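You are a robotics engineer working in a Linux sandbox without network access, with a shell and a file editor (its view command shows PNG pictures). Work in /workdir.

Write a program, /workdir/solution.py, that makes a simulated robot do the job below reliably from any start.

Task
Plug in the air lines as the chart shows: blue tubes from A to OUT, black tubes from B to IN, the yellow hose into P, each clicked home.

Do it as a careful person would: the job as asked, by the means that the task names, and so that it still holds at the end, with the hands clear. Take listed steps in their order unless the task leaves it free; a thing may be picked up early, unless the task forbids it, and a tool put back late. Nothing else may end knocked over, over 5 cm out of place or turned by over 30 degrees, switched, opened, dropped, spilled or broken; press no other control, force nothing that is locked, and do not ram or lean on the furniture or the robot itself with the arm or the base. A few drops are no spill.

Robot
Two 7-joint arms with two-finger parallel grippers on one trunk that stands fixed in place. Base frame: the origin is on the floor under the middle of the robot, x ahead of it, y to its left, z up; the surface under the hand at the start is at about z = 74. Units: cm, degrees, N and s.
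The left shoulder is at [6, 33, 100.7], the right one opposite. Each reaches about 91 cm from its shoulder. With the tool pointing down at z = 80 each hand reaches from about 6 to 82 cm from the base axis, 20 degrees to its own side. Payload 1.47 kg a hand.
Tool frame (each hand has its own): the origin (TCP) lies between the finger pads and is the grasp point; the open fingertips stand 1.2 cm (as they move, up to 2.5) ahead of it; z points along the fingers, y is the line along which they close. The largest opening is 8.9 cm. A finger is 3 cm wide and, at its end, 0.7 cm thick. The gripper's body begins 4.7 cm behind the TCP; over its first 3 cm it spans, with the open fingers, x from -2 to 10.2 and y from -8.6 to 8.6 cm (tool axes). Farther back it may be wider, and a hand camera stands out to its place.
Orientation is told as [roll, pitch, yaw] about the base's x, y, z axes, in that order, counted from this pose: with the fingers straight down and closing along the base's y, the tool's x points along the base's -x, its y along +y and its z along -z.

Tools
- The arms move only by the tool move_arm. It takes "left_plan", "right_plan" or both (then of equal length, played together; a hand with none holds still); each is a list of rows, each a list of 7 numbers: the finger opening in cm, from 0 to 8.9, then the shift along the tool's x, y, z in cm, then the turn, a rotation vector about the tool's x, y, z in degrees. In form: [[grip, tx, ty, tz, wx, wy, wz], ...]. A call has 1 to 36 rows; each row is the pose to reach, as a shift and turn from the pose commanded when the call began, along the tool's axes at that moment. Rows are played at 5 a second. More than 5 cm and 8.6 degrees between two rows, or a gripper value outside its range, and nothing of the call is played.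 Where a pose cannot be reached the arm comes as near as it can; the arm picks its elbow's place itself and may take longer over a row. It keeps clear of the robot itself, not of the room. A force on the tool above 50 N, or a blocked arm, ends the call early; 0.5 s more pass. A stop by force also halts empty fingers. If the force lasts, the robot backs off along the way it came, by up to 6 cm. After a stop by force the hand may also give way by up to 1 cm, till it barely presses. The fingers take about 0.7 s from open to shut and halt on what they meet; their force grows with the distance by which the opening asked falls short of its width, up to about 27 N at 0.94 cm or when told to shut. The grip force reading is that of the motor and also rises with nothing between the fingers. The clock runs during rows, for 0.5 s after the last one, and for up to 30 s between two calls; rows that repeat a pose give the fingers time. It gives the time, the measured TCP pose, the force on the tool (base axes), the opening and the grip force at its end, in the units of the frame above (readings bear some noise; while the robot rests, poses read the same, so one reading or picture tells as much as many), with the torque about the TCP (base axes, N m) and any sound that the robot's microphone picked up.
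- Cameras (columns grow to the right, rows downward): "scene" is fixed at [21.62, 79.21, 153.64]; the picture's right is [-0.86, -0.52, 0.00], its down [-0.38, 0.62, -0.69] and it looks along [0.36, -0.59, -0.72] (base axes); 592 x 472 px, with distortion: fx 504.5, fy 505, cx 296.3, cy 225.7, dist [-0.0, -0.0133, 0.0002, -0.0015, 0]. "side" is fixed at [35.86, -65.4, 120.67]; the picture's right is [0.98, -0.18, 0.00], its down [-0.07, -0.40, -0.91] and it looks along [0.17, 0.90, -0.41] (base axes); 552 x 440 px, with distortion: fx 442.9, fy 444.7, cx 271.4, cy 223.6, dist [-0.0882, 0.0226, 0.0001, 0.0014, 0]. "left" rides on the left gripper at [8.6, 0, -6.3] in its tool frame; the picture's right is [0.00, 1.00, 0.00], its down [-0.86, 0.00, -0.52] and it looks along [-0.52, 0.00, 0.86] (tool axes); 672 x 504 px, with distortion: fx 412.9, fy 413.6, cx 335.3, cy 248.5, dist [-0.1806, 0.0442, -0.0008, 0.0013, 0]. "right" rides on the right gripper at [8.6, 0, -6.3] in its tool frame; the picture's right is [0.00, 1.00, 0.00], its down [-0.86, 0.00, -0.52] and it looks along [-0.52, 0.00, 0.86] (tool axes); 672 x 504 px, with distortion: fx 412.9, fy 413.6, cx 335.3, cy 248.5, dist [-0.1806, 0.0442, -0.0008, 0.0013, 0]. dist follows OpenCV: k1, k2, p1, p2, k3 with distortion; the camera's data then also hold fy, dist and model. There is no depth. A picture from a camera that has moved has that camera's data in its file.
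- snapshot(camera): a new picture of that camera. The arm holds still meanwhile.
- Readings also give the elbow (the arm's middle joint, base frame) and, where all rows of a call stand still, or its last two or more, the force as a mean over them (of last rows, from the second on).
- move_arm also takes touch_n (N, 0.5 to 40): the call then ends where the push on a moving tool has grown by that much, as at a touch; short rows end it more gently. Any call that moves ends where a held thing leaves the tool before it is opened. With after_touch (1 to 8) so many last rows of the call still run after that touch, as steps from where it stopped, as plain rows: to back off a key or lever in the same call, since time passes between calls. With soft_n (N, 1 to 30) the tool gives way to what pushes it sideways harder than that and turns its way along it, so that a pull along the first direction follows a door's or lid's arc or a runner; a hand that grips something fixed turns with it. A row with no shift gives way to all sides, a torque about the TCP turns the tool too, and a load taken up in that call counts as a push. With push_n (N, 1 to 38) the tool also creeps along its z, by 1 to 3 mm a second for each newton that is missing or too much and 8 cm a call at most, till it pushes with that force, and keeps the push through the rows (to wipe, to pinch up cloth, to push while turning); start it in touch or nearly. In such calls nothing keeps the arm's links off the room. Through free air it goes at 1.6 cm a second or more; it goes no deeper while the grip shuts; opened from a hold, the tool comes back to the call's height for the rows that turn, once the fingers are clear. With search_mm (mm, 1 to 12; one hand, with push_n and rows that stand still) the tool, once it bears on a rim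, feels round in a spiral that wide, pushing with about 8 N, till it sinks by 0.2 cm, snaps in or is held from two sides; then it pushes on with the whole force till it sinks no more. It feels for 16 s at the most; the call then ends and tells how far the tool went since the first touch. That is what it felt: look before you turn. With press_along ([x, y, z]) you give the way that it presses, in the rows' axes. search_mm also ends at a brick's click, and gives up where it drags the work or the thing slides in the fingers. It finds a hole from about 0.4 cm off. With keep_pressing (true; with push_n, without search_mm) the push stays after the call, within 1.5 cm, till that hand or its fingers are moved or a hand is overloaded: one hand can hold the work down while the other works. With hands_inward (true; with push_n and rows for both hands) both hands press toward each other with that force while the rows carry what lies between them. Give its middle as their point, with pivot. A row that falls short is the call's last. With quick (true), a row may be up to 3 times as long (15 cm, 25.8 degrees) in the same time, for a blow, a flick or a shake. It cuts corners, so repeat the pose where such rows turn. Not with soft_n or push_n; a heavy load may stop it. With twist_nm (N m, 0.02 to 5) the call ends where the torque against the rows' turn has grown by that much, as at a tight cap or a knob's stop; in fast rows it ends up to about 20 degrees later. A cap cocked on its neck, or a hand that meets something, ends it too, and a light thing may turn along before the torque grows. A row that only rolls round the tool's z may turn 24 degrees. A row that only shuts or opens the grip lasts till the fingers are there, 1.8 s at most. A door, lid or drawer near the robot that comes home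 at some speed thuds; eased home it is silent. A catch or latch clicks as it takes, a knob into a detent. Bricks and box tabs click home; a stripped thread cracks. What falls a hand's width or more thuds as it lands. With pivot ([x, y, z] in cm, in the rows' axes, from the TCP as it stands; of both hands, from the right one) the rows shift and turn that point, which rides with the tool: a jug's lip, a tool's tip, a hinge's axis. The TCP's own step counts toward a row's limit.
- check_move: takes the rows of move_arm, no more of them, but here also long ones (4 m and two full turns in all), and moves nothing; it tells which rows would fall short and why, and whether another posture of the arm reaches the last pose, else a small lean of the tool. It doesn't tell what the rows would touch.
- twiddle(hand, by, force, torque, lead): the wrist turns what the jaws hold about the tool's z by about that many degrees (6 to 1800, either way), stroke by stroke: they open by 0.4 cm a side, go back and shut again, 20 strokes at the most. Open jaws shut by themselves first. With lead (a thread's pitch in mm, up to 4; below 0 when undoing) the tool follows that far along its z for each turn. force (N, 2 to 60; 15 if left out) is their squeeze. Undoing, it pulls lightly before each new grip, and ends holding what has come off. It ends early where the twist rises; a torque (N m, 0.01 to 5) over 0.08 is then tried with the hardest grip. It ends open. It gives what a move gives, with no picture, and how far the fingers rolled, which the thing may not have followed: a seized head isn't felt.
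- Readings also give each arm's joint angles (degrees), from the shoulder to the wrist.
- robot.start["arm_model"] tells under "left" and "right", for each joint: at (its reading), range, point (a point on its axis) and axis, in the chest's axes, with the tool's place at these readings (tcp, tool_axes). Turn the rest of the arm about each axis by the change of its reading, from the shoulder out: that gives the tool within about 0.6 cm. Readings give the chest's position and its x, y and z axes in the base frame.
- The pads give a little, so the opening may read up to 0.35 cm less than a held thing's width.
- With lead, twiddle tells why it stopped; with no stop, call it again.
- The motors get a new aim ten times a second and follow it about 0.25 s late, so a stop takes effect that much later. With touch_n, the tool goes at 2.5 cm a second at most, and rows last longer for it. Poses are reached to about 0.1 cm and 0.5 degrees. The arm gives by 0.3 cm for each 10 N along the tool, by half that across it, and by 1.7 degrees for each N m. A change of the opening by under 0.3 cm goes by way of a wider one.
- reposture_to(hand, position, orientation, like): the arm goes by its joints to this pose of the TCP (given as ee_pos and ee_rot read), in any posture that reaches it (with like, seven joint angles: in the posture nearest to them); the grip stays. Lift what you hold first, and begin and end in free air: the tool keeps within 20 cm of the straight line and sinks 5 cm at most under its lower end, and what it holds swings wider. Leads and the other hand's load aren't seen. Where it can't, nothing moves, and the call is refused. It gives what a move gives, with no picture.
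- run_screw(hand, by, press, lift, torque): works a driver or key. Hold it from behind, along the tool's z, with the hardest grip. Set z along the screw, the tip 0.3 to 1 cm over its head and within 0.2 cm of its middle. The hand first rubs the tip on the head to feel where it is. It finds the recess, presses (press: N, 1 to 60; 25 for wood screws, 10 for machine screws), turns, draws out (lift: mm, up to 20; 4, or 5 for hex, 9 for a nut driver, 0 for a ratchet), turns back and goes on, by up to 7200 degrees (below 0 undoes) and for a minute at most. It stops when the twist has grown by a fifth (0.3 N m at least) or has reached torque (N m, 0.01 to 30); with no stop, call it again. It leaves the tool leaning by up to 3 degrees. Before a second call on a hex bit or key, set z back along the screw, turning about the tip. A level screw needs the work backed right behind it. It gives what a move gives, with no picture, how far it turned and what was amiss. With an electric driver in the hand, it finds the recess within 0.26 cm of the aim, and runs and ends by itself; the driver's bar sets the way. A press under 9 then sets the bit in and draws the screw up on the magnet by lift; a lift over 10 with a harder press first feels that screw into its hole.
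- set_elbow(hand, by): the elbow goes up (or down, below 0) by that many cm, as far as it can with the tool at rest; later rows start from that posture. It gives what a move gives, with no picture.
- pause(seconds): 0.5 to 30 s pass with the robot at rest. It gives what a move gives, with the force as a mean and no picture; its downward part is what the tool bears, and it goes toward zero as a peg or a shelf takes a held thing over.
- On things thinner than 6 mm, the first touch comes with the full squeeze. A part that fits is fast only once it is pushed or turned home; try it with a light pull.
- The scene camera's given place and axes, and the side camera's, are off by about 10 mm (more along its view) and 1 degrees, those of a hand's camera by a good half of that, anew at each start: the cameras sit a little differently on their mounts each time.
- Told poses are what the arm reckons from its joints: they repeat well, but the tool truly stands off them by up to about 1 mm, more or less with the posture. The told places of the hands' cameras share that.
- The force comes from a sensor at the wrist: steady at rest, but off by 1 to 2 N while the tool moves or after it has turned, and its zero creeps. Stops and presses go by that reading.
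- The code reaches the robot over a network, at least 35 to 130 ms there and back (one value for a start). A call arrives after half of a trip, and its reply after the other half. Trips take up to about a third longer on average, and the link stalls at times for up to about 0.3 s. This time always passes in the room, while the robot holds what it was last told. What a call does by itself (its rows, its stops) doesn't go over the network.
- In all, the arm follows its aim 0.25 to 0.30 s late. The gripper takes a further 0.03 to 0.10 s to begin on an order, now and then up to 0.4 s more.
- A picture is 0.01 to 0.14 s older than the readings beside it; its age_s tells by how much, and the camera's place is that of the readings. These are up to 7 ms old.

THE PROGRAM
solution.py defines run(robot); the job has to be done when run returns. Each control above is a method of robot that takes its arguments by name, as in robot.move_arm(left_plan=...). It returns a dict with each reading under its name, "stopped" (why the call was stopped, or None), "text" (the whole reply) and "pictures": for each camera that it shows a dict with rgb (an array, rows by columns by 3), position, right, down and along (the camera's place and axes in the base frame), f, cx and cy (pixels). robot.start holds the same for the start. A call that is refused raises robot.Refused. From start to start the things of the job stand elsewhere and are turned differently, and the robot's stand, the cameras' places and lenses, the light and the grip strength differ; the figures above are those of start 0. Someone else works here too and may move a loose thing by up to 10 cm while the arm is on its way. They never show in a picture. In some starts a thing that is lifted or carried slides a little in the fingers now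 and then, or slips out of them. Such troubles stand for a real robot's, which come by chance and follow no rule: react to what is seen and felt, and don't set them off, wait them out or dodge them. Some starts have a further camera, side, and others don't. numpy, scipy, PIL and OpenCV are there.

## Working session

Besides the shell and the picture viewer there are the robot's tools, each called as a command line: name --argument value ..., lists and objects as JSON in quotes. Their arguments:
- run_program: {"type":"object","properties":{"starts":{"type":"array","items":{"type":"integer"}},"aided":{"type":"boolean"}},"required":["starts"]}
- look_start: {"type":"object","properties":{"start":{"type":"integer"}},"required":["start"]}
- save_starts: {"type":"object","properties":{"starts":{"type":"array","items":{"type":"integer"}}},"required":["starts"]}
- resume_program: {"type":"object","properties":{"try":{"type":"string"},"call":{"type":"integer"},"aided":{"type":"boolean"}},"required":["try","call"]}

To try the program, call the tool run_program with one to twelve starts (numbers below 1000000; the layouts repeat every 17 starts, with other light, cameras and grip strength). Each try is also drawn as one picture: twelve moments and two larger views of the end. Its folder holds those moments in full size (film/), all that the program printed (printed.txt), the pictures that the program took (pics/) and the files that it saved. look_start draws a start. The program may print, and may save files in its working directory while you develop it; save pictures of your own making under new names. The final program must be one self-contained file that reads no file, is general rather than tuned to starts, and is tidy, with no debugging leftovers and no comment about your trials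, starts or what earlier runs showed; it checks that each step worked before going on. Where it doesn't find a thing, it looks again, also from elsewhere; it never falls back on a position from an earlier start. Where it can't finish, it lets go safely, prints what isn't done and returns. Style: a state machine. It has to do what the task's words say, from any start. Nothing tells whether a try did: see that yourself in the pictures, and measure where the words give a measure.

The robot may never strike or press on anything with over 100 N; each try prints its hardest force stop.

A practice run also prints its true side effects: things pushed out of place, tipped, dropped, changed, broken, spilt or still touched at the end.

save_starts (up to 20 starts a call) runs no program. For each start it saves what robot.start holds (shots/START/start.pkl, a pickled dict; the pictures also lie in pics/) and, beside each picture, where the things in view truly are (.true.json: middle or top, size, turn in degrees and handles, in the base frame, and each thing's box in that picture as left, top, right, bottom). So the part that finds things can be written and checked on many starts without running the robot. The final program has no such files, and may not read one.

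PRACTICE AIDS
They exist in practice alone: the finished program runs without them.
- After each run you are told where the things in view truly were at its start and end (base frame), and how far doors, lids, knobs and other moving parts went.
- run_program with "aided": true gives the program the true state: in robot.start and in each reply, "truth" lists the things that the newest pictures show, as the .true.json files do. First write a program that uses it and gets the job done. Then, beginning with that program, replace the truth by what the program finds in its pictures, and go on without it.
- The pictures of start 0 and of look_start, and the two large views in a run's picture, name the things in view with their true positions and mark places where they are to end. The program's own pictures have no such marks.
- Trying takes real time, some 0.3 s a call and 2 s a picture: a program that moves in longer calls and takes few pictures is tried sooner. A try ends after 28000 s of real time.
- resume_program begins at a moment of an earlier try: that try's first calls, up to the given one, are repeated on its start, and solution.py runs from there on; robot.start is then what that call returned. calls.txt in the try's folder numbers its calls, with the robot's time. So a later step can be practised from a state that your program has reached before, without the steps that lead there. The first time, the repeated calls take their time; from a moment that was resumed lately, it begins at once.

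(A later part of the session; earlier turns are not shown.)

```bash
cd /workdir; cat src/a_head.py src/b_plugs.py
```

```text
"""Plug in the air lines of a pneumatic bench as its chart shows.

Lengths are in cm, angles in degrees and forces in N.  Most work is done in the bench frame:
its origin is on the table under the mouth of port P, x points into the ports and z up.
"""
import itertools
from collections import namedtuple
from contextlib import suppress
from copy import copy
from dataclasses import dataclass, replace
from enum import Enum, auto

import cv2
import numpy as np
from scipy import ndimage
from scipy.optimize import least_squares
from scipy.spatial import cKDTree
from scipy.spatial.transform import Rotation

# The equipment, in the bench frame.
NOMINAL_TABLE_Z = 74.0
PORT_HEIGHT = 5.8
PORT_Y = {"pusher OUT": 33.0, "pusher IN": 21.0, "1B": 9.8, "1A": 5.0, "P": 0.0,
          "2B": -5.0, "2A": -9.8, "lifter OUT": -21.0, "lifter IN": -33.0}
PORT_MOUTHS = np.array([[0.0, y, PORT_HEIGHT] for y in PORT_Y.values()])
AIR_OUTLET = np.array([1.8, -42.5])
TABLE_FRONT, TABLE_SIDE = -36.0, 64.0
TUBE_LENGTH = 40.0
SEATED_NECK = -3.3          # x of the neck of a plug that is home
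LOOP_FRONT = -21.0          # x up to which a finished line hangs over the table
# Boxes that reach back from a front face: (front x, right y, left y, bottom z, top z).
BLOCKS = [(0.9, -47.0, 37.0, 0.0, 0.5), (2.2, -12.3, 12.3, 0.0, 9.6), (3.2, -9.5, 9.5, 9.6, 13.0),
          (2.2, 19.2, 34.8, 0.0, 9.6), (2.2, -34.8, -19.2, 0.0, 9.6), (2.2, -46.0, -39.0, 0.0, 14.0),
          (11.0, -25.0, 25.0, 0.0, 36.0)]

# The lines of the chart, in the order of the task.
Line = namedtuple("Line", "colour ports")
LINES = [Line("blue", ("2A", "lifter OUT")), Line("blue", ("1A", "pusher OUT")),
         Line("black", ("2B", "lifter IN")), Line("black", ("1B", "pusher IN")), Line("yellow", ("P",))]
COLOURS = ("blue", "black", "yellow")
PLUG_RADIUS = {"blue": 0.75, "black": 0.75, "yellow": 0.87}
AXIS_HEIGHT = 0.75          # of a plug that lies on the table
BODY_GRIP, TUBE_GRIP = 1.05, -2.4           # where to hold, ahead of a plug's neck
PARTING_SLIDE = 5.5         # from a place just beyond a plug's stem back to its body
RAKE_ROLL, RAKE_STROKE = 36.0, 6.5          # the fingers' lean, and how far they draw a tube from the bench

# The robot.
SHOULDER = np.array([6.0, 33.0, 100.7])     # the left one, in the base frame
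PARKING = np.array([30.0, 62.0, 103.0])     # for the left hand, out of the way ...
RESTING = np.array([35.0, 30.0, 105.0])     # ... and in free air over the table
UPPER_ARM, FOREARM, WRIST_OFFSET, WRIST_LENGTH = 29.8, 35.1, 7.6, 24.7
TOOL_DOWN = np.diag([-1.0, 1.0, -1.0])
CAMERA_MOUNT = np.array([8.6, 0.0, -6.3])
ARM_STIFFNESS = 22.0        # N per cm, across the fingers
WIDE_OPEN, HALF_OPEN, NARROW_OPEN, AJAR = 8.9, 5.0, 2.8, 1.8
FINGERTIP = 2.5             # ahead of the TCP, with the fingers nearly shut
GRIP_POINT = FINGERTIP - AXIS_HEIGHT        # where the axis of a plug taken off the table lies
TRAVEL_HEIGHT, HOVER_HEIGHT = 17.0, 12.5
PORT_APPROACH = -4.0        # x of the grip point, with the stem just short of the port ...
PORT_HOME = -2.0            # ... and with the plug home
HANG_HEIGHT = 49.0          # of the grip point, with a tube hanging clear of the table
HANG_OFFSET = 9.7           # how far behind the grip point the tube's free end then hangs
LANDING_SKID = 1.0          # how far it skids toward the robot as it is set down
SWING_ROWS = 6              # the period of a hanging tube, in rows


def heading(yaw):
    return np.array([np.cos(np.radians(yaw)), np.sin(np.radians(yaw))])


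def direction(vector):
    return np.degrees(np.arctan2(vector[1], vector[0]))


def wrap(angle):
    return (angle + 180.0) % 360.0 - 180.0


def ramp(values, low, high):
    return np.clip((values - low) / (high - low), 0.0, 1.0)


class Frame:
    """An upright frame, given by its origin and yaw in the base frame."""

    def __init__(self, origin=(0.0, 0.0, 0.0), yaw=0.0):
        self.origin = np.array(origin, float)
        self.yaw = yaw
        self.axes = Rotation.from_euler("z", yaw, degrees=True).as_matrix()

    def to_base(self, points):
        return np.asarray(points) @ self.axes.T + self.origin

    def from_base(self, points):
        return (np.asarray(points) - self.origin) @ self.axes


class View:
    """A picture whose camera pose is corrected for its mounting error and put in a frame."""

    def __init__(self, picture, error=np.zeros(6), frame=Frame()):
        axes = np.array([picture["right"], picture["down"], picture["along"]], float).T
        self.rgb = picture["rgb"]
        self.centre = frame.from_base(picture["position"] + axes @ error[:3])
        self.axes = frame.axes.T @ axes @ Rotation.from_rotvec(error[3:]).as_matrix()
        self.focal = np.array([picture["f"], picture.get("fy", picture["f"])])
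        self.middle = np.array([picture["cx"], picture["cy"]])
        self.dist = np.array(picture.get("dist", np.zeros(5)), float)

    def project(self, points):
        """Pixels of the points; those far outside the field of view get a large negative one."""
        local = (np.asarray(points) - self.centre) @ self.axes
        depth = np.maximum(local[..., 2], 1e-3)
        x, y = local[..., 0] / depth, local[..., 1] / depth
        r2 = x * x + y * y
        k1, k2, p1, p2, k3 = self.dist
        radial = 1 + r2 * (k1 + r2 * (k2 + r2 * k3))
        bent = np.stack([x * radial + 2 * p1 * x * y + p2 * (r2 + 2 * x * x),
                         y * radial + 2 * p2 * x * y + p1 * (r2 + 2 * y * y)], -1)
        return np.where((r2 < 2.0)[..., None], bent * self.focal + self.middle, -1000.0)

    def back_project(self, pixels, height):
        """Where the pixels' rays meet the level plane at that height."""
        matrix = np.array([[self.focal[0], 0, self.middle[0]], [0, self.focal[1], self.middle[1]], [0, 0, 1]])
        flat = cv2.undistortPoints(np.array(pixels, float).reshape(-1, 1, 2), matrix, self.dist)[:, 0]
        rays = np.c_[flat, np.ones(len(flat))] @ self.axes.T
        return self.centre + rays * ((height - self.centre[2]) / rays[:, 2:])

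    def sample(self, points):
        """Colours at a 2-D array of points, and whether each is in the picture."""
        pixels = self.project(points).astype(np.float32)
        rows, columns = self.rgb.shape[:2]
        inside = ((pixels >= 1) & (pixels <= [columns - 2, rows - 2])).all(-1)
        return cv2.remap(self.rgb, pixels, None, cv2.INTER_LINEAR).astype(np.float32), inside


# ---------------------------------------------------------------------------------------------
# Finding the ports

def port_holes(rgb):
    """Pixel centres of the dark holes inside blue rings."""
    image = rgb.astype(np.float32)
    smooth = cv2.GaussianBlur(image, (0, 0), 0.7) + 4
    blueness = np.log(smooth[..., 2] / smooth[..., 0])
    cast = np.median(blueness)
    blue = blueness - cast > 0.62
    excess = image[..., 2] - image[..., 0] * np.exp(cast)
    discs, _ = ndimage.label(ndimage.binary_fill_holes(blue))
    centres = []
    for index, (rows, columns) in enumerate(ndimage.find_objects(discs), 1):
        if min(rows.start, columns.start) < 1 or rows.stop >= rgb.shape[0] or columns.stop >= rgb.shape[1]:
            continue
        disc = discs[rows, columns] == index
        hole = disc & ~blue[rows, columns]
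        if hole.sum() < 4 or not 0.03 < hole.sum() / disc.sum() < 0.5 or disc.mean() < 0.5:
            continue
        hole = ndimage.binary_dilation(hole, np.ones((3, 3)), iterations=2 if hole.sum() > 60 else 1)
        patch = excess[rows, columns]
        ring = patch[disc & ~hole]
        if len(ring):
            weight = np.clip(1 - patch / (0.75 * np.median(ring)), 0, 0.66) * hole
            if weight.any():
                row, column = ndimage.center_of_mass(weight)
                centres.append((columns.start + column, rows.start + row))
    return np.array(centres).reshape(-1, 2)


def empty_ports(view):
    """The ports whose holes show in a calibrated view."""
    holes = port_holes(view.rgb)
    reaches = 0.5 * view.focal[0] / np.linalg.norm(PORT_MOUTHS - view.centre, axis=1)
    return {port for port, pixel, reach in zip(PORT_Y, view.project(PORT_MOUTHS), reaches)
            if (np.linalg.norm(holes - pixel, axis=1) < reach).any()}


def guess_bench(pictures):
    """Match the row of ports to the rings in uncalibrated pictures; None if it is unclear."""
    height = NOMINAL_TABLE_Z + PORT_HEIGHT
    rings = [View(picture).back_project(holes, height)[:, :2]
             for picture in pictures for holes in [port_holes(picture["rgb"])] if len(holes)]
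    if not rings:
        return None
    rings = np.concatenate(rings)
    guesses = []
    for ring, port_y, yaw in itertools.product(rings, PORT_Y.values(), range(-30, 31, 2)):
        along = heading(yaw + 90)
        origin = ring - port_y * along
        ports = origin + PORT_MOUTHS[:, 1:2] * along
        misses = np.linalg.norm(ports[:, None] - rings, axis=2).min(1)
        guesses.append((np.exp(-(misses / 2.2) ** 2).sum(), origin, yaw))
    score, origin, yaw = max(guesses, key=lambda guess: guess[0])
    rival = max((s for s, o, _ in guesses if np.linalg.norm(o - origin) > 4.0), default=0.0)
    if score < 4.5 or score - rival < 0.8:
        return None
    return Frame((*origin, NOMINAL_TABLE_Z), yaw)


def match_holes(view, holes):
    """Pairs (port index, pixel) under the common shift that explains the most holes."""
    expected = view.project(PORT_MOUTHS)
    offsets = holes[:, None] - expected
    reach = 1.3 * view.focal[0] / np.linalg.norm(PORT_MOUTHS - view.centre, axis=1)
    best = []
    for hole, port in zip(*np.nonzero(np.linalg.norm(offsets, axis=2) < 2.5 * reach)):
        close = np.linalg.norm(offsets - offsets[hole, port], axis=2) < reach
        merit = close.sum() - np.linalg.norm(offsets[hole, port]) / reach[port] / 3
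        best.append((merit, [(p, holes[h]) for h, p in zip(*np.nonzero(close))]))
    return max(best, key=lambda option: option[0])[1] if best else []


def adjust_bundle(shots, bench, errors):
    """Fit the bench's pose and both hand cameras' mounting errors to the port holes.

    shots are (side, picture) pairs.  Returns the bench, the errors and, for each side, in how
    many pictures at least three holes agree with the fit.
    """
    sides = list(errors)
    seen = []
    for side, picture in shots:
        pairs = match_holes(View(picture, errors[side], bench), port_holes(picture["rgb"]))
        if len(pairs) >= 2:
            seen.append((sides.index(side), picture, [p for p, _ in pairs], np.array([h for _, h in pairs])))
    mount_spread = np.repeat([0.6, 0.012], 3)
    pose_spread = np.repeat([0.04, 0.001], 3)

    def misses(x):
        ports = Frame(x[:3], x[3]).to_base(PORT_MOUTHS)
        mounts, wobbles = x[4:16].reshape(2, 6), x[16:].reshape(-1, 6)
        return [View(picture, mounts[hand] * mount_spread + wobble * pose_spread).project(ports[which]) - pixels
                for (hand, picture, which, pixels), wobble in zip(seen, wobbles)]

    def residuals(x):
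        return np.concatenate([miss.ravel() / 0.2 for miss in misses(x)] + [x[4:]])

    x = np.concatenate([bench.origin, [bench.yaw], *(errors[side] / mount_spread for side in sides),
                        np.zeros(6 * len(seen))])
    for loss in ("soft_l1", "cauchy"):
        x = least_squares(residuals, x, loss=loss, f_scale=2.0, max_nfev=60).x
    good = {side: 0 for side in sides}
    for (hand, *_), miss in zip(seen, misses(x)):
        good[sides[hand]] += (np.linalg.norm(miss, axis=1) < 1.0).sum() >= 3
    return Frame(x[:3], x[3]), dict(zip(sides, x[4:16].reshape(2, 6) * mount_spread)), good


# ---------------------------------------------------------------------------------------------
# Finding the plugs

@dataclass(frozen=True, eq=False)
class Plug:
    """A loose plug: where its collar meets its metal body, and the way its stem points.

    A bare one is only a piece of tube, which stands in for a plug that is out of sight or reach.
    """
    colour: str
    neck: np.ndarray
    yaw: float
    score: float = 0.0
    bare: bool = False

    def at(self, ahead):
        return self.neck + ahead * heading(self.yaw)

    def near(self, other, distance, turn):
        return (self.colour == other.colour and np.linalg.norm(self.neck - other.neck) < distance
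                and abs(wrap(self.yaw - other.yaw)) < turn)


class TableMap:
    """One hand-camera picture, redrawn as seen from straight above the table."""

    CELL = 0.1

    def __init__(self, view, visible, middle, half_size):
        self.view = view
        self.corner = np.asarray(middle) - half_size
        cells = np.stack(np.meshgrid(*(np.arange(0, 2 * half, self.CELL) for half in half_size), indexing="ij"), -1)
        x, y = np.moveaxis(cells + self.corner, -1, 0)
        points = np.stack([x, y, np.full_like(x, AXIS_HEIGHT)], -1)
        colours, inside = view.sample(points)
        self.in_sight = inside & visible(points) & ((x < 0.6) | (y > 39.0) & (x < 15.0))
        self.valid = self.in_sight & (x > TABLE_FRONT) & (np.abs(y) < TABLE_SIDE)
        logs = np.log(colours + 6)
        logs -= self.background(logs)
        red, green, blue = np.moveaxis(logs, -1, 0)
        self.light = cv2.GaussianBlur(logs.mean(-1), (0, 0), 0.6)
        bluish = ramp(blue - red, 0.2, 0.7)
        yellowish = ramp(red - blue, 0.3, 1.0)
        dark = ramp(-np.maximum(blue, green), 0.25, 0.6) * (1 - bluish) * (1 - yellowish)
        self.layers = {colour: cv2.morphologyEx(layer, cv2.MORPH_CLOSE, np.ones((3, 3))) * self.valid
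                       for colour, layer in zip(COLOURS, (bluish, dark, yellowish))}
        self.tubes = np.minimum(sum(self.layers.values()), 1)

    def background(self, logs):
        """The bare table's shading: a wide median, with unseen parts filled from their nearest."""
        coarse, known = logs[::4, ::4], ndimage.binary_erosion(self.valid[::4, ::4])
        if not known.any():
            return logs
        nearest = ndimage.distance_transform_edt(~known, return_distances=False, return_indices=True)
        filled = np.where(known[..., None], coarse, self.spread(coarse, known)[tuple(nearest)])
        median = cv2.medianBlur(np.clip(filled * 45, 0, 255).astype(np.uint8), 15).astype(np.float32) / 45
        return cv2.resize(cv2.GaussianBlur(median, (0, 0), 1.5), logs.shape[1::-1])

    @staticmethod
    def spread(image, known):
        weight = known.astype(np.float32)
        total = cv2.GaussianBlur(weight, (0, 0), 5) + 1e-6
        return cv2.GaussianBlur(image * weight[..., None], (0, 0), 5) / total[..., None]

    def read(self, layer, necks, yaws, ahead, aside):
        """A layer's values on a grid (ahead x aside) laid over each of the given plug poses."""
        cos, sin = heading(np.asarray(yaws))[:, :, None, None]
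        u, v = np.meshgrid(ahead, aside, indexing="ij")
        origin = (np.asarray(necks) - self.corner)[:, :, None, None]
        cells = np.array([origin[:, 0] + u * cos - v * sin, origin[:, 1] + u * sin + v * cos]) / self.CELL
        return ndimage.map_coordinates(layer, cells, order=1, output=np.float32)

    def collar_score(self, layer, necks, yaws):
        """High where a tube widens to a collar and the colour then ends; low where tubes cross."""
        tube = self.read(layer, necks, yaws, [-1.5, -1.1, -0.7], [-0.15, 0.0, 0.15]).max(2).min(1)
        collar = self.read(layer, necks, yaws, [-0.2], [-0.42, 0.0, 0.42])[:, 0]
        body = self.read(self.tubes, necks, yaws, [0.35, 0.8, 1.3, 1.9, 2.5], [-0.45, 0.0, 0.45])
        clear = (1 - body[:, :2].max(2).mean(1)) * (1 - body.mean(2).max(1))
        branches = self.read(layer, necks, yaws, [-0.5, -0.1, 0.3, 0.7], [-1.1, 1.1]).max(1).mean(1)
        return tube * (collar.mean(1) + collar.min(1)) / 2 * clear * (1 - 0.6 * branches)

    def body_score(self, necks, yaws):
        """High where straight edges run along both sides of the body and a stem shines within its outline."""
        strips = self.read(self.light, necks, yaws, np.linspace(0.5, 2.5, 7), np.linspace(-1.2, 1.2, 17))
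        slopes = np.diff(strips, axis=2)
        edges = np.maximum(np.abs(slopes.mean(1)) - 0.5 * slopes.std(1), 0)
        sides = np.sqrt(edges[:, :8].sum(1) * edges[:, 8:].sum(1))
        stem = self.read(self.light, necks, yaws, [3.4, 3.7, 4.0], np.linspace(-0.66, 0.66, 9)).mean(1)
        ridge = np.maximum(stem[:, 3:6].max(1) - np.maximum(stem[:, :3].min(1), stem[:, 6:].min(1)), 0)
        return np.sqrt(sides / (sides + 0.4)) * (0.5 + 0.7 * ridge / (ridge + 0.12))

    def plugs(self):
        found = []
        for colour, layer in self.layers.items():
            rim = ndimage.binary_dilation(layer > 0.6, iterations=2) & (layer < 0.8)
            necks = np.argwhere(rim[::2, ::2]) * 2 * self.CELL + self.corner
            if not len(necks):
                continue
            yaws = np.arange(0, 360, 15)
            scores = np.array([self.collar_score(layer, necks, np.full(len(necks), yaw)) for yaw in yaws])
            best = scores.max(0)
            while best.max() > 0.2:
                index = best.argmax()
                found.append(self.refine(colour, necks[index], yaws[scores[:, index].argmax()]))
                best[np.linalg.norm(necks - necks[index], axis=1) < 1.0] = 0
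        return [plug for plug in found if plug.score > 0.25 and self.sees(plug)]

    def refine(self, colour, neck, yaw):
        for shift, turn in ((0.1, 6.0), (0.05, 1.5)):
            grid = np.array(list(itertools.product(range(-2, 3), range(-2, 3), range(-4, 5))))
            necks, yaws = neck + grid[:, :2] * shift, yaw + grid[:, 2] * turn
            scores = self.collar_score(self.layers[colour], necks, yaws) * self.body_score(necks, yaws)
            neck, yaw = necks[scores.argmax()], yaws[scores.argmax()]
        slant = (neck - self.view.centre[:2]) @ heading(yaw) / self.view.centre[2]
        return Plug(colour, neck - 0.65 * slant * heading(yaw), wrap(yaw), float(scores.max()))

    def covered(self, layer):
        """Points of the table that the layer's tubes cover; thin shadows are left out."""
        solid = ndimage.binary_opening(layer > 0.6, np.ones((4, 4)))
        return np.argwhere(solid[::2, ::2]) * 2 * self.CELL + self.corner

    def pieces(self, colour):
        """Straight pieces of that colour's tubes, each pointing to the left."""
        points = self.covered(self.layers[colour])
        for place in points[::15]:
            piece = points[np.linalg.norm(points - place, axis=1) < 1.8]
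            (width, length), axes = np.linalg.eigh(np.cov(piece.T, bias=True))
            if width < 0.08 and length > 0.8:
                yield Plug(colour, piece.mean(0), direction(axes[:, 1]) % 180.0, bare=True)

    def centred(self, piece):
        """That piece, moved onto the tube that runs close by."""
        necks = [other.neck for other in self.pieces(piece.colour) if np.linalg.norm(other.neck - piece.neck) < 1.5]
        return replace(piece, neck=np.mean(necks, 0)) if necks else piece

    def follow(self, colour, port):
        """Points along the tube that comes out of that port, as far as it shows."""
        pixels = self.view.project([[SEATED_NECK - out, PORT_Y[port], PORT_HEIGHT] for out in (0.0, 3.0)])
        neck, place = self.view.back_project(pixels, AXIS_HEIGHT)[:, :2]
        yaw, turns = direction(place - neck), np.arange(-30.0, 31.0, 5.0)
        for _ in range(int(1.3 * TUBE_LENGTH)):
            rays = self.read(self.layers[colour], [place] * len(turns), yaw + turns,
                             np.arange(0.5, 3.1, 0.5), [-0.2, 0.0, 0.2]).mean((1, 2))
            if rays.max() < 0.15:
                break
            yaw += turns[(rays - 0.003 * np.abs(turns)).argmax()]
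            place = place + heading(yaw)
            yield place

    def shows(self, plug):
        """Whether the plug's colour still runs up to its neck and ends there."""
        ahead = [-1.0, -0.4, 0.8, 1.3, 1.8, 2.3, 2.8]
        colour = self.read(self.layers[plug.colour], [plug.neck], [plug.yaw], ahead, [-0.25, 0.0, 0.25])[0].max(1)
        return colour[:2].min() > 0.5 and (plug.bare or colour[2:].mean() < 0.65)

    def sees(self, plug):
        """Whether the whole plug is in sight, with its collar on the table; its body may overhang."""
        return all(self.read(mask.astype(np.float32), [plug.neck], [plug.yaw], ahead, [-0.4, 0.4]).min() > 0.5
                   for mask, ahead in ((self.valid, [-1.0, 0.0]), (self.in_sight, [1.5, 2.5])))


class Survey:
    """What lies on the table, merged from the maps of several pictures."""

    def __init__(self, maps, filled_ports):
        self.maps = maps
        found = []
        for table in maps:
            seated = [table.view.project([SEATED_NECK, PORT_Y[port], PORT_HEIGHT]) for port in filled_ports]
            for plug in table.plugs():
                pixel = table.view.project([*plug.neck, AXIS_HEIGHT])
                if abs(plug.yaw) > 45 or all(np.linalg.norm(pixel - other) > 25 for other in seated):
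                    found.append(plug)
        self.plugs = []
        for plug in sorted(found, key=lambda plug: -plug.score):
            if not any(plug.near(other, 2.0, 180) for other in self.plugs):
                self.plugs.append(plug)
        points = [table.covered(table.tubes) for table in maps] + [[AIR_OUTLET]]
        points += [[plug.at(ahead) + aside * heading(plug.yaw + 90)
                    for ahead in np.arange(0, 4.5, 0.4) for aside in (-0.6, 0.6)] for plug in self.plugs]
        self.clutter = cKDTree(np.concatenate(points))

    def of_colour(self, colour):
        return [plug for plug in self.plugs if plug.colour == colour]

    def pieces(self, colour):
        """Pieces of tube that lie flat on the table, so that the pictures agree on their place."""
        def agreed(piece):
            votes = [table.shows(piece) for table in self.maps if table.sees(piece)]
            return sum(votes) >= max(2, 0.7 * len(votes))

        return [piece for table in self.maps for piece in table.pieces(colour) if agreed(piece)]

    def joined(self, plugs, colour, port):
        """Those of the plugs that lie on the tube that comes out of that port."""
        course = [place for table in self.maps for place in table.follow(colour, port)]
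        return [plug for plug in plugs if any(np.linalg.norm(place - plug.at(-1.0)) < 1.2 for place in course)]

    def room(self, points):
        """The least distance from these points to anything that lies on the table."""
        return self.clutter.query(points)[0].min()

    def without(self, plug):
        """The same survey with that plug and the end of its tube taken away."""
        ahead, aside = np.array([heading(plug.yaw), heading(plug.yaw + 90)]) @ (self.clutter.data - plug.neck).T
        rest = copy(self)
        rest.clutter = cKDTree(self.clutter.data[(np.abs(aside) > 1.3) | (ahead < -6.0) | (ahead > 5.2)])
        return rest
```

```bash
cd /workdir; cat rk.py sh.py src/dev.py src/dev_run.py src/t_res.py mkres.py src/t_cases.py src/t_shuffle.py src/t_nearbench.py; python3 rk.py '062*'; ls runs | tail -15
```

```text
import glob,sys,re,ast
for run in sorted(glob.glob('runs/'+sys.argv[1])):
    L=open(run+'/dev.txt').read().split('\n'); print(run[5:]); st=None; show=0; go=False
    for l in L:
        if l.startswith('HARNESS done'): go=True
        if not go: continue
        if l.startswith('=='): st=l.split()[1]
        if l.startswith('grip') and st=='CHOOSE': print('  ',re.sub(r', 0\.\d+\)',')',l[5:]).split('depth')[0]); g=l
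        if st=='RAKE' and l.startswith('  #'):
            m=re.search(r'#(\d+).*? (\[.*?\]) (\[.*?\]) F (\[.*?\]) w (\S+) \S+ q (\[.*?\]) (.{0,40})',l)
            if ' n=1 ' in l or m.group(7).strip() or 1: 
                if '-v' in sys.argv: print('        ',m.group(1),m.group(2),m.group(4),m.group(6),m.group(7))
            show=1
        if l.startswith('seen') and show:
            col=g.split("'")[1]; print('      after:',[(p[1],p[2]) for p in ast.literal_eval(l[5:]) if p[0]==col]); show=0
        if l.startswith('!!'): print('     ',st,l[:110])
import sys,re,glob,ast
# condensed view of a dev.txt: python3 sh.py RUN [from] [to] [-t]
args=[a for a in sys.argv[1:] if not a.startswith('-')]
f=sorted(glob.glob(f'runs/{args[0]}*/dev.txt'),key=len)[0]
lo=int(args[1]) if len(args)>1 else 0; hi=int(args[2]) if len(args)>2 else 10**9
n=0; last=None; O=None
for l in open(f):
    l=l.rstrip()
    m=re.match(r'\s+#(\d+) ',l)
    if m: n=int(m.group(1))
    if l.startswith('bench'): O=[float(v) for v in l.split('[')[1].split(']')[0].split()]
    if not lo<=n<=hi: continue
    if ' snap ' in l and m:
        T=ast.literal_eval(l[l.index('['):])
        if '-t' in sys.argv and O:
            S=[f"{t[0]}({t[1][0]-O[0]:.0f},{t[1][1]-O[1]:.0f},{t[1][2]-74:.1f}|{t[2]},{t[3]})" for t in T]
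            d=[s for s in S if not last or s not in last]
            print(l[:l.index('[')],' '.join(d)); last=S
        continue
    if m and '-m' not in sys.argv:
        if 'thud' in l: print('  thud at',n)
        continue
    if m: l=re.sub(r'real=\d+ ','',l); l=re.sub(r'; the commanded pose[^{]*','',l); l=re.sub(r'stopped in row \d+ \(\w+ hand\): ','',l); print(l[:230]); continue
    if l.startswith('=='): print(l.split('[')[0],'#',n,end=' ' if '-m' not in sys.argv and '-t' not in sys.argv else '\n'); continue
    print(l)
# ---- development wrapper: logs every call
import pickle as _pk, time as _tm
class _Log:
    def __init__(s,robot):
        s.r=robot; s.start=robot.start; s.Refused=robot.Refused; s.n=0; s.f=open('log.pkl','wb'); s.t=_tm.time(); s.meta={}; s.last=robot.start
    def __getattr__(s,name):
        def call(**kw):
            rep=getattr(s.r,name)(**kw); s.n+=1
            if name=='snapshot':
                _pk.dump((s.n,kw['camera'],{**s.last,**rep},dict(s.meta)),s.f); s.f.flush()
                T=[(t['name'][:3],t['centre'],int((t['yaw']+270)%360-180),t['tilt']) for t in rep.get('truth',[]) if 'plug' in t['name']]
                s.say(f"  #{s.n} snap {kw['camera']}",T)
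            else:
                for h in ('left','right'):
                    if h+'_plan' in kw or kw.get('hand')==h:
                        if name=='check_move': s.say(f'  #{s.n} check',h,rep['text'][:300]); continue
                        s.last={k:rep[k] for k in rep if k!='truth'}
                        s.say(f"  #{s.n} t={rep['time_s']} real={_tm.time()-s.t:.0f} {h[0]} n={len(kw.get(h+'_plan',[]))}",rep[h+'_ee_pos'],rep[h+'_ee_rot'],'F',rep.get(h+'_mean force',rep[h+'_force']),'w',rep[h+'_gripper_width'],rep[h+'_finger_force'],'q',[round(a) for a in rep[h+'_joint angles']],(rep['stopped'] or '')[:150],{k:rep[k] for k in rep if k not in s.start and 'mean' not in k and 'allow' not in k and k!='truth'} or '')
            return rep
        return call
    def say(s,*a):
        with open('dev.txt','a') as f: print(*a,file=f)

def run(robot):
    log=_Log(robot); job=Job(log); _watch(job,log); job.run()
def _watch(job,log):
    def wrapstate(name):
        f=getattr(job,name)
        def g():
            log.say('==',name.upper(),sorted(job.filled)); 
            try: r=f()
            except Exception as e:
                log.say('!!',repr(e)); raise
            o=job.left.frame.origin
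            if name=='calibrate':
                log.meta=dict(origin=o,yaw=job.left.frame.yaw,errors={h.side:h.camera_error for h in job.hands})
                log.say('bench',o.round(2),round(job.left.frame.yaw,2),[np.r_[h.camera_error[:3],np.degrees(h.camera_error[3:])].round(2) for h in job.hands])
                if DEV_INSPECT:
                    for h in (job.left,job.right):
                        job.use(h).face_ports(17.0,27.0,8.0,32.0); log.say('empty',h.side,sorted(empty_ports(h.view())))
            P=lambda p:(p.colour,p.at(1.95).round(1).tolist(),round(p.yaw),round(p.score,2))
            if name=='survey' and job.table and r==State.CHOOSE: log.say('seen',[P(p) for p in job.table.plugs])
            if name in('choose','pick') and r not in (State.SURVEY,State.FINISH) and job.grip:
                k=job.grip; log.say('grip',k.hand.side,P(k.plug),k.ahead,k.turn,k.roll,'PART' if k.parting else f'RAKE{k.behind}' if isinstance(k,Rake) else '','room',round(k.room(job.table),2),'strain',round(k.strain(),2),'->',job.port if job.spot is None else P(job.spot),'depth',round(job.grip_depth,2))
            if name=='lay_out': log.say('landing',job.free_ends[job.line].round(1))
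            if name in('lay_out','carry') and DEV_PICS: job.hand.picture()
            return r
        setattr(job,name,g)
    for s in State:
        if s is not State.DONE: wrapstate(s.name.lower())
DEV_PICS=True
DEV_INSPECT=False

# ---- harness: goes on with the job from a moment of an earlier try
def run(robot):
    key=min(RES,key=lambda t:abs(t-robot.start['time_s'])); o,yaw,err,filled,free,side=RES[key]
    log=_Log(robot); job=Job(log); job.set_bench(Frame(o,yaw)); job.calibrated=True; job.filled=set(filled)
    for h in job.hands: h.camera_error=np.array(err[h.side]); h.opening=max(h.reading('gripper_width'),2.8)
    job.hand=getattr(job,side); job.free_ends[job.line]=np.array(free); job.looks=0 if job.anchor else 1
    log.meta=dict(origin=job.left.frame.origin,yaw=yaw,errors={h.side:h.camera_error for h in job.hands})
    log.say('bench',np.array(o),yaw)
    job.find_bench=lambda:State.SURVEY
    if STOP:
        n=len(filled); survey=job.survey
        job.survey=lambda:State.FINISH if len(job.filled)>=n+STOP else survey()
    _watch(job,log); job.run()
# python3 mkres.py STOP RUN:CALL ...  (CALL = the call before a SURVEY) -> src/t_cases.py
import sys,re,ast,numpy as np
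from lg import load
out={}
for arg in sys.argv[2:]:
    run,n=arg.split(':'); n=int(n); m=load(run)[-1][3]; filled=[]; free=[-20,0]
    for l in open(f'runs/{run}/dev.txt'):
        k=re.match(r'\s+#(\d+) t=([\d.]+) real=\d+ (\w)',l)
        if k:
            if int(k.group(1))>n: break
            t=float(k.group(2)); side={'l':'left','r':'right'}[k.group(3)]
        if l.startswith('=='): filled=ast.literal_eval(l[l.index('['):])
        if l.startswith('landing'): free=[float(v) for v in l.split('[')[1].split(']')[0].split()]
    out[t]=(m['origin'].tolist(),float(m['yaw']),{k:v.tolist() for k,v in m['errors'].items()},filled,free,side); print(arg,t,filled,free,side)
open('src/t_cases.py','w').write(f'\nSTOP={sys.argv[1]}\nRES={out!r}\n')

STOP=1
RES={249.5: ([64.88493966476872, 9.941045729303799, 74.09134762856645], -0.08616808332200646, {'left': [0.5175821806843323, -0.03434389912573651, -0.33747551453573277, 0.0034290515622655312, -0.0015068433907086773, -0.009951095866629484], 'right': [-0.2264403554551827, 0.10343887476407852, -0.6984695851980216, -0.007197391725064143, -0.0006288473060555623, 0.010719146320123267]}, ['2A', 'lifter OUT'], [-20.0, -37.5], 'right'), 430.2: ([64.88493966476872, 9.941045729303799, 74.09134762856645], -0.08616808332200646, {'left': [0.5175821806843323, -0.03434389912573651, -0.33747551453573277, 0.0034290515622655312, -0.0015068433907086773, -0.009951095866629484], 'right': [-0.2264403554551827, 0.10343887476407852, -0.6984695851980216, -0.007197391725064143, -0.0006288473060555623, 0.010719146320123267]}, ['2A', 'lifter OUT'], [-20.0, -37.5], 'left'), 247.6: ([64.9021409619992, 10.0117106557123, 74.03224262604544], 0.0454891368409438, {'left': [0.09982606131335488, 0.3120885650608347, -1.0141782933756174, -0.007261677832402436, 0.0003439274046640535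, 0.004997859580041402], 'right': [-0.259843728732476, 0.1445922210087787, -0.266269132087395, 0.0008991632830546533, -0.010495600114244842, 0.014632981116535567]}, ['2A', 'lifter OUT'], [-20.0, -37.5], 'right')}

# ---- harness: the robot first lays the four tubes out anew at random, then does the job
NEAR=False
def _shuffle(job,log,rng):
    slots=[('blue',-28,-17),('blue',-18,-1.5),('black',-23,-5),('black',-14,-2)]
    laid=[]; hand=job.left
    if NEAR: slots=[('black' if rng.random()<0.7 else 'blue',-2.6,-0.6)]
    for k in rng.permutation(len(slots)):
        colour,lo,hi=slots[k]
        try:
            job.looks=0; job.survey()
            gs=[Grip(hand,p,roll=r) for r in (0,-8,-16) for p in job.table.of_colour(colour) if 45<p.yaw<135 and not any(p.near(q,3.5,60) for q in laid)]
            gs=[g for g in gs if g.possible(set()) and g.room(job.table)>0.45]
            if not gs: log.say('HARNESS no grip',colour); continue
            g=max(gs,key=lambda g:g.plug.neck[0]+g.roll) if NEAR else gs[0]
            for _ in range(200):
                c=np.array([rng.uniform(lo,hi),rng.uniform(-3,19)]); yaw=90+rng.uniform(-13,13)
                if NEAR: c[1]=rng.uniform(-3,12); yaw=90+rng.uniform(-5,3)
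                h=heading(yaw)
                spot=Plug(colour,c+20.4*h,yaw); landing=c-24.6*h
                ends=[Grip(hand,spot,roll=r) for r in (0,-8,-16,-24,-32)]; ends=[e for e in ends if e.possible(set())]
                if ends and max(landing[0],spot.at(4)[0])<-0.5 and min(landing[0],spot.neck[0])>-31.5: break
            else: continue
            log.say('HARNESS',colour,'to',c.round(1),round(yaw))
            job.grip,job.spot=g,spot; job.pick(); laid.append(spot)
            hand.move(*lifting_path(hand,set()),step=3.0,gently=True)
            top=landing+HANG_OFFSET*h+[0.5,0]
            hand.move(hand.leaning(top,HANG_HEIGHT,yaw),step=3.0,gently=True); hand.shift([0,0,0],hold=12)
            end=ends[0].pose()
            hand.move(*(hand.leaning(top+d*h,z,yaw) for d,z in ((0,43),(10,38),(20,29),(29,18))),backed_off(end,7.0)-np.r_[2.5*h,0,0,0,0],backed_off(end,2.5),step=2.2,gently=True)
            job.let_go()
        except Setback as e:
            log.say('HARNESS trouble',e); job.recover()
    job.tried=[]; job.looks=0; job.setbacks=0; job.spot=None
    log.say('HARNESS done',log.n); print('shuffled by call',log.n)
def run(robot):
    log=_Log(robot); job=Job(log); _watch(job,log)
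    rng=np.random.default_rng(int(robot.start['pictures']['left']['rgb'].astype(np.int64).sum())%100000)
    cal,sur=job.calibrate,job.survey
    def calibrate():
        r=cal(); _shuffle(job,log,rng); return r
    job.calibrate=calibrate
    job.survey=lambda:State.FINISH if log.n>600 or NEAR and (log.n>210 or '1A' in job.filled) else sur()
    job.run()
NEAR=True
062_start36
   right ('yellow', [-4.2, -25.6], 3) 1.05 0 0  room 0.81 strain 0.0 -> ('yellow', [-28.9, -28.9], 55) 
   left ('black', [-10.5, 32.8], 96) 1.05 0 0  room 1.04 strain 0.0 -> ('black', [-10.3, 42.0], 90) 
   left ('black', [-2.4, 30.9], 87) 0.0 0 36.0 RAKE-0.5 room inf strain 0.0 -> 2A 
      SURVEY !! Setback('the left arm fell short')
      after: [([-3.4, -13.2], -90), ([-7.1, -2.4], -82), ([-14.3, 41.6], 96), ([-10.7, 30.7], 102)]
   left ('black', [-10.7, 30.7], 102) 1.05 0 0.0 PART room 0.7 strain 0.0 -> ('black', [-8.8, 42.0], 90) 
   left ('black', [-16.4, 36.9], 108) 1.05 0 0  room 1.1 strain 0.0 -> ('black', [-15.8, 42.0], 90) 
   left ('blue', [-30.3, 21.1], 94) 1.05 0.0 0.0  room 1.15 strain 0.03 -> 2A 
   right ('blue', [-21.7, -38.3], -76) 1.05 0.0 0.0  room 1.15 strain 0.0 -> lifter OUT 
   left ('blue', [-12.4, 23.9], 87) 1.05 0.0 0.0 PART room 0.7 strain 0.0 -> 1A 
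062_start37
   left ('yellow', [-8.4, -24.2], -3) 1.05 0 0  room 1.03 strain 0.0 -> ('yellow', [-27.4, -27.4], 55) 
   left ('black', [-5.2, 36.7], 88) 1.05 0 -8  room 1.1 strain 0.0 -> ('black', [-8.0, 42.0], 90) 
   left ('blue', [-10.3, 21.9], 84) 1.05 0.0 0.0  room 1.15 strain 0.0 -> 2A 
   right ('blue', [-22.4, -39.9], -80) 1.05 0.0 0.0  room 1.15 strain 0.0 -> lifter OUT 
   left ('blue', [-30.5, 29.5], 96) 1.05 0.0 0.0  room 1.07 strain 0.0 -> 1A 
062_start39
   right ('yellow', [-2.7, -29.6], 6) 1.05 0 0  room 0.71 strain 0.12 -> ('yellow', [-27.4, -27.4], 55) 
   left ('black', [-2.0, 31.4], 78) 0.0 0 36.0 RAKE0.5 room inf strain 0.0 -> 2A 
      SURVEY !! Setback('the left arm fell short')
      after: [([-6.4, -12.4], -88), ([-18.3, -8.5], -84), ([-11.4, 31.7], 104), ([-22.3, 35.8], 96)]
   left ('black', [-11.4, 31.7], 104) 1.05 0 0.0 PART room 0.7 strain 0.0 -> ('black', [-10.9, 42.0], 90) 
   left ('blue', [-23.9, 22.7], 93) 1.05 0.0 0.0 PART room 0.7 strain 0.0 -> 2A 
   right ('blue', [-16.5, -39.3], -68) 1.05 0.0 0.0  room 1.15 strain 0.0 -> lifter OUT 
   left ('blue', [-12.3, 26.1], 122) 1.05 0.0 0.0 PART room 0.7 strain 0.0 -> 1A 
062_start41
   left ('yellow', [-9.8, -26.3], 6) 1.05 0 0  room 1.02 strain 0.15 -> ('yellow', [-28.9, -25.9], 55) 
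   left ('black', [-2.5, 21.2], 87) 0.0 0 36.0 RAKE1.5 room inf strain 0.0 -> 2A 
      after: [([-18.0, -16.3], -75), ([-11.6, 21.0], 106), ([-28.1, 27.3], 104), ([-1.3, -22.3], -84)]
   left ('black', [-11.6, 21.0], 106) 1.05 0 0  room 1.12 strain 0.0 -> ('black', [-11.0, 42.0], 90) 
   left ('blue', [-15.3, 21.0], 88) 1.05 0.0 0.0  room 1.15 strain 0.0 -> 2A 
   right ('blue', [-24.0, -39.5], -84) 1.05 0.0 0.0  room 1.13 strain 0.0 -> lifter OUT 
   left ('blue', [-18.5, 40.9], 86) 1.05 0.0 0.0  room 1.05 strain 0.0 -> 1A 
062_start42
   left ('yellow', [-4.3, -30.5], 2) 1.05 0 0  room 0.86 strain 0.06 -> ('yellow', [-25.9, -27.4], 55) 
   left ('black', [-19.5, 25.5], 93) 1.05 0 0  room 1.15 strain 0.0 -> ('black', [-19.4, 42.0], 90) 
   left ('black', [-10.1, 23.7], 94) 1.05 0 0  room 1.15 strain 0.0 -> ('black', [-10.0, 42.0], 90) 
   left ('blue', [-1.3, 39.2], 90) 1.05 180 16  room 1.1 strain 0.0 -> ('blue', [-5.0, 42.2], 90) 
   left ('blue', [-5.7, 41.9], 88) 1.05 0.0 0.0  room 1.1 strain 0.0 -> 2A 
   right ('blue', [-20.2, -40.4], -70) 1.05 0.0 0.0  room 1.15 strain 0.0 -> lifter OUT 
   left ('blue', [-3.1, 24.4], 90) 0.0 0 36.0 RAKE5.5 room inf strain 0.0 -> 1A 
      after: [([-10.1, 24.0], 94), ([-2.6, -19.8], -82)]
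   left ('blue', [-10.1, 24.0], 94) 1.05 0 0  room 0.07 strain 0.0 -> ('blue', [-5.2, 27.0], 94) 
062_start43
   left ('yellow', [-7.9, -29.7], -3) 1.05 0 0  room 0.94 strain 0.0 -> ('yellow', [-27.4, -27.4], 55) 
   left ('black', [-2.6, 21.5], 90) 0.0 0 36.0 RAKE2.5 room inf strain 0.0 -> 2A 
      after: [([-10.4, 21.5], 100), ([-1.6, -21.9], -75), ([-8.1, 28.4], 76), ([-6.3, -15.8], -90)]
   left ('black', [-8.1, 28.4], 76) 1.05 0 0  room 1.1 strain 0.0 -> ('black', [-1.1, 43.4], 90) 
   left ('black', [-10.5, 21.8], 108) 1.05 0 0  room 0.07 strain 0.0 -> ('black', [-17.4, 39.0], 90) 
   left ('blue', [-8.2, 44.2], 76) 1.05 0.0 0.0  room 1.15 strain 0.0 -> 2A 
   right ('blue', [-19.3, -40.6], -70) 1.05 0.0 0.0  room 1.14 strain 0.0 -> lifter OUT 
   left ('black', [-20.1, 38.4], 104) 1.05 0 0  room 1.05 strain 0.0 -> ('black', [-19.6, 43.4], 90) 
   left ('blue', [-24.9, 37.0], 98) 1.05 0.0 0.0  room 1.09 strain 0.0 -> 1A 
062_start44
   left ('yellow', [-8.0, -28.5], 2) 1.05 0 0  room 0.98 strain 0.0 -> ('yellow', [-27.4, -25.9], 55) 
   left ('black', [-17.9, 29.0], 98) 1.05 0 0  room 1.11 strain 0.0 -> ('black', [-17.6, 42.0], 90) 
   left ('black', [-3.2, 31.6], 90) 1.05 0 -16  room 1.15 strain 0.0 -> ('black', [-8.0, 42.0], 90) 
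   left ('blue', [-20.4, 21.5], 93) 1.05 0.0 0.0 PART room 0.7 strain 0.0 -> 2A 
   right ('blue', [-19.9, -39.3], -74) 1.05 0.0 0.0  room 1.15 strain 0.0 -> lifter OUT 
   left ('blue', [-5.2, 23.4], 84) 1.05 0 -8  room 0.26 strain 0.0 -> ('blue', [-12.3, 23.4], 84) 
   left ('blue', [-13.5, 23.8], 102) 1.05 0.0 0.0 PART room 0.7 strain 0.0 -> 1A 
      PICK !! Setback('the grip on the blue plug is not true')
   left ('black', [-9.0, 36.8], 80) 1.05 0 0  room 0.99 strain 0.0 -> ('black', [-9.3, 42.0], 90) 
062_start45
   right ('yellow', [-5.6, -23.5], -3) 1.05 0 0  room 0.98 strain 0.0 -> ('yellow', [-27.4, -21.4], 55) 
   left ('black', [-7.0, 27.9], 98) 1.05 0 0.0 PART room 0.44 strain 0.0 -> ('black', [-3.5, 42.0], 90) 
      PICK !! Setback('the black plug does not show where it was seen')
   left ('black', [-7.0, 28.0], 98) 1.05 0 0  room 0.04 strain 0.0 -> ('black', [-3.5, 42.0], 90) 
      PICK !! Setback('the black plug does not show where it was seen')
   left ('black', [-7.0, 27.9], 98) -2.4 0 0.0  room 0.33 strain 0.0 -> ('black', [-3.5, 43.4], 90) 
      PICK !! Setback('the black plug does not show where it was seen')
   left ('black', [-7.1, 27.9], 99) 1.05 0 0  room 0.04 strain 0.0 -> ('black', [-3.5, 42.0], 90) 
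      PICK !! Setback('the black plug does not show where it was seen')
   left ('black', [-7.0, 28.1], 98) 0.0 0 36.0 RAKE-1.5 room inf strain 0.0 -> 2A 
      after: [([-16.3, 27.0], 108), ([-6.6, -16.8], -90), ([-16.6, 31.1], 117), ([-4.7, -11.7], -84)]
   left ('black', [-16.6, 31.1], 117) 1.05 0 0  room 0.03 strain 0.0 -> ('black', [-14.2, 42.0], 90) 
      PICK !! Setback('the fingers closed without the black plug')
   left ('black', [-15.5, 31.3], 116) 1.05 0 0.0 PART room 0.33 strain 0.0 -> ('black', [-14.6, 42.0], 90) 
   left ('black', [-14.8, 26.0], 106) 1.05 0 0.0 PART room 0.64 strain 0.0 -> ('black', [-8.2, 42.0], 90) 
062_start46
   left ('yellow', [-2.3, -29.2], -6) 1.05 0 0  room 0.99 strain 0.13 -> ('yellow', [-27.4, -27.4], 55) 
   left ('black', [-14.4, 36.7], 87) 1.05 0 0  room 1.05 strain 0.0 -> ('black', [-14.5, 42.0], 90) 
   left ('black', [-3.3, 34.5], 92) 1.05 0 -16  room 1.1 strain 0.0 -> ('black', [-8.0, 42.0], 90) 
   left ('blue', [-12.7, -16.7], -99) 1.05 0.0 0.0  room 1.14 strain 0.0 -> 2A 
   right ('blue', [-17.9, -37.5], -62) 1.05 0.0 0.0  room 1.15 strain 0.0 -> lifter OUT 
   right ('blue', [-21.5, -23.7], -80) 1.05 0 0  room 1.15 strain 0.0 -> ('blue', [-27.5, -19.2], -80) 
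   left ('blue', [-27.3, -19.2], -80) 1.05 0.0 0.0  room 1.15 strain 0.83 -> 1A 
062_start47
   right ('yellow', [-5.3, -27.7], 8) 1.05 0 0  room 0.88 strain 0.29 -> ('yellow', [-28.9, -19.9], 55) 
   left ('black', [-17.2, 19.6], 80) 1.05 0 0  room 1.13 strain 0.0 -> ('black', [-14.6, 48.0], 90) 
   left ('blue', [-16.9, 38.5], 80) 1.05 0.0 0.0 PART room 0.59 strain 0.0 -> 2A 
      PICK !! Setback('the grip on the blue plug is not true')
   left ('blue', [-19.7, 39.5], 80) 1.05 0.0 0.0  room 0.64 strain 0.0 -> 2A 
   right ('blue', [-23.6, -38.6], -82) 1.05 0.0 0.0  room 1.15 strain 0.0 -> lifter OUT 
   left ('blue', [-3.0, 33.2], 90) 0.0 0 36.0 RAKE1.5 room inf strain 0.0 -> 1A 
      after: [([-11.7, 33.0], 100), ([-1.1, -10.7], -74)]
   left ('blue', [-11.7, 33.0], 100) 1.05 0 0.0 PART room 0.5 strain 0.0 -> ('blue', [-13.2, 28.5], 100) 
   left ('blue', [-13.3, 28.5], 102) 1.05 0.0 0.0  room 1.09 strain 0.0 -> 1A 
062_start48
   right ('yellow', [-3.7, -29.5], -6) 1.05 0 0  room 1.01 strain 0.0 -> ('yellow', [-25.9, -27.4], 55) 
   left ('blue', [-26.0, 35.7], 90) 1.05 0.0 0.0  room 1.15 strain 0.0 -> 2A 
   right ('blue', [-19.4, -38.7], -70) 1.05 0.0 0.0  room 1.15 strain 0.0 -> lifter OUT 
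   left ('black', [-2.5, 28.8], 87) 0.0 0 36.0 RAKE-1.5 room inf strain 0.0 -> 1A 
      SURVEY !! Setback('the left arm fell short')
      after: [([-3.3, 20.5], 90), ([-11.3, 27.6], 111), ([-4.1, -15.7], -90)]
   left ('black', [-11.3, 27.6], 111) 1.05 0 0  room 1.06 strain 0.0 -> ('black', [-10.6, 42.0], 90) 
   left ('black', [-3.3, 20.5], 90) 1.05 0 -16  room 1.05 strain 0.0 -> ('black', [-5.0, 42.0], 90) 
   left ('blue', [-21.9, 28.8], 100) 1.05 0.0 0.0  room 1.15 strain 0.0 -> 1A 
062_start50
   left ('yellow', [-7.3, -23.1], 6) 1.05 0 0  room 0.96 strain 0.02 -> ('yellow', [-28.9, -27.4], 55) 
   left ('black', [-16.6, 26.5], 90) 1.05 0 0  room 1.15 strain 0.0 -> ('black', [-16.6, 42.0], 90) 
   left ('black', [-2.3, 32.1], 88) 0.0 0 36.0 RAKE0.5 room inf strain 0.0 -> 2A 
      SURVEY !! Setback('the left arm fell short')
      after: [([-18.1, -2.5], -92), ([-11.3, 30.9], 111), ([-3.0, -12.7], -94), ([-16.3, 42.1], 90)]
   left ('black', [-11.3, 30.9], 111) 1.05 0 0  room 0.94 strain 0.0 -> ('black', [-10.6, 42.0], 90) 
   left ('blue', [-13.0, 24.3], 86) 1.05 0.0 0.0  room 1.15 strain 0.0 -> 2A 
   right ('blue', [-23.0, -39.7], -80) 1.05 0.0 0.0  room 1.11 strain 0.0 -> lifter OUT 
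   left ('blue', [-22.5, 27.0], 90) 1.05 0.0 0.0  room 1.15 strain 0.0 -> 1A 
061_start30
061_start31
061_start33
062_start36
062_start37
062_start39
062_start41
062_start42
062_start43
062_start44
062_start45
062_start46
062_start47
062_start48
062_start50
```

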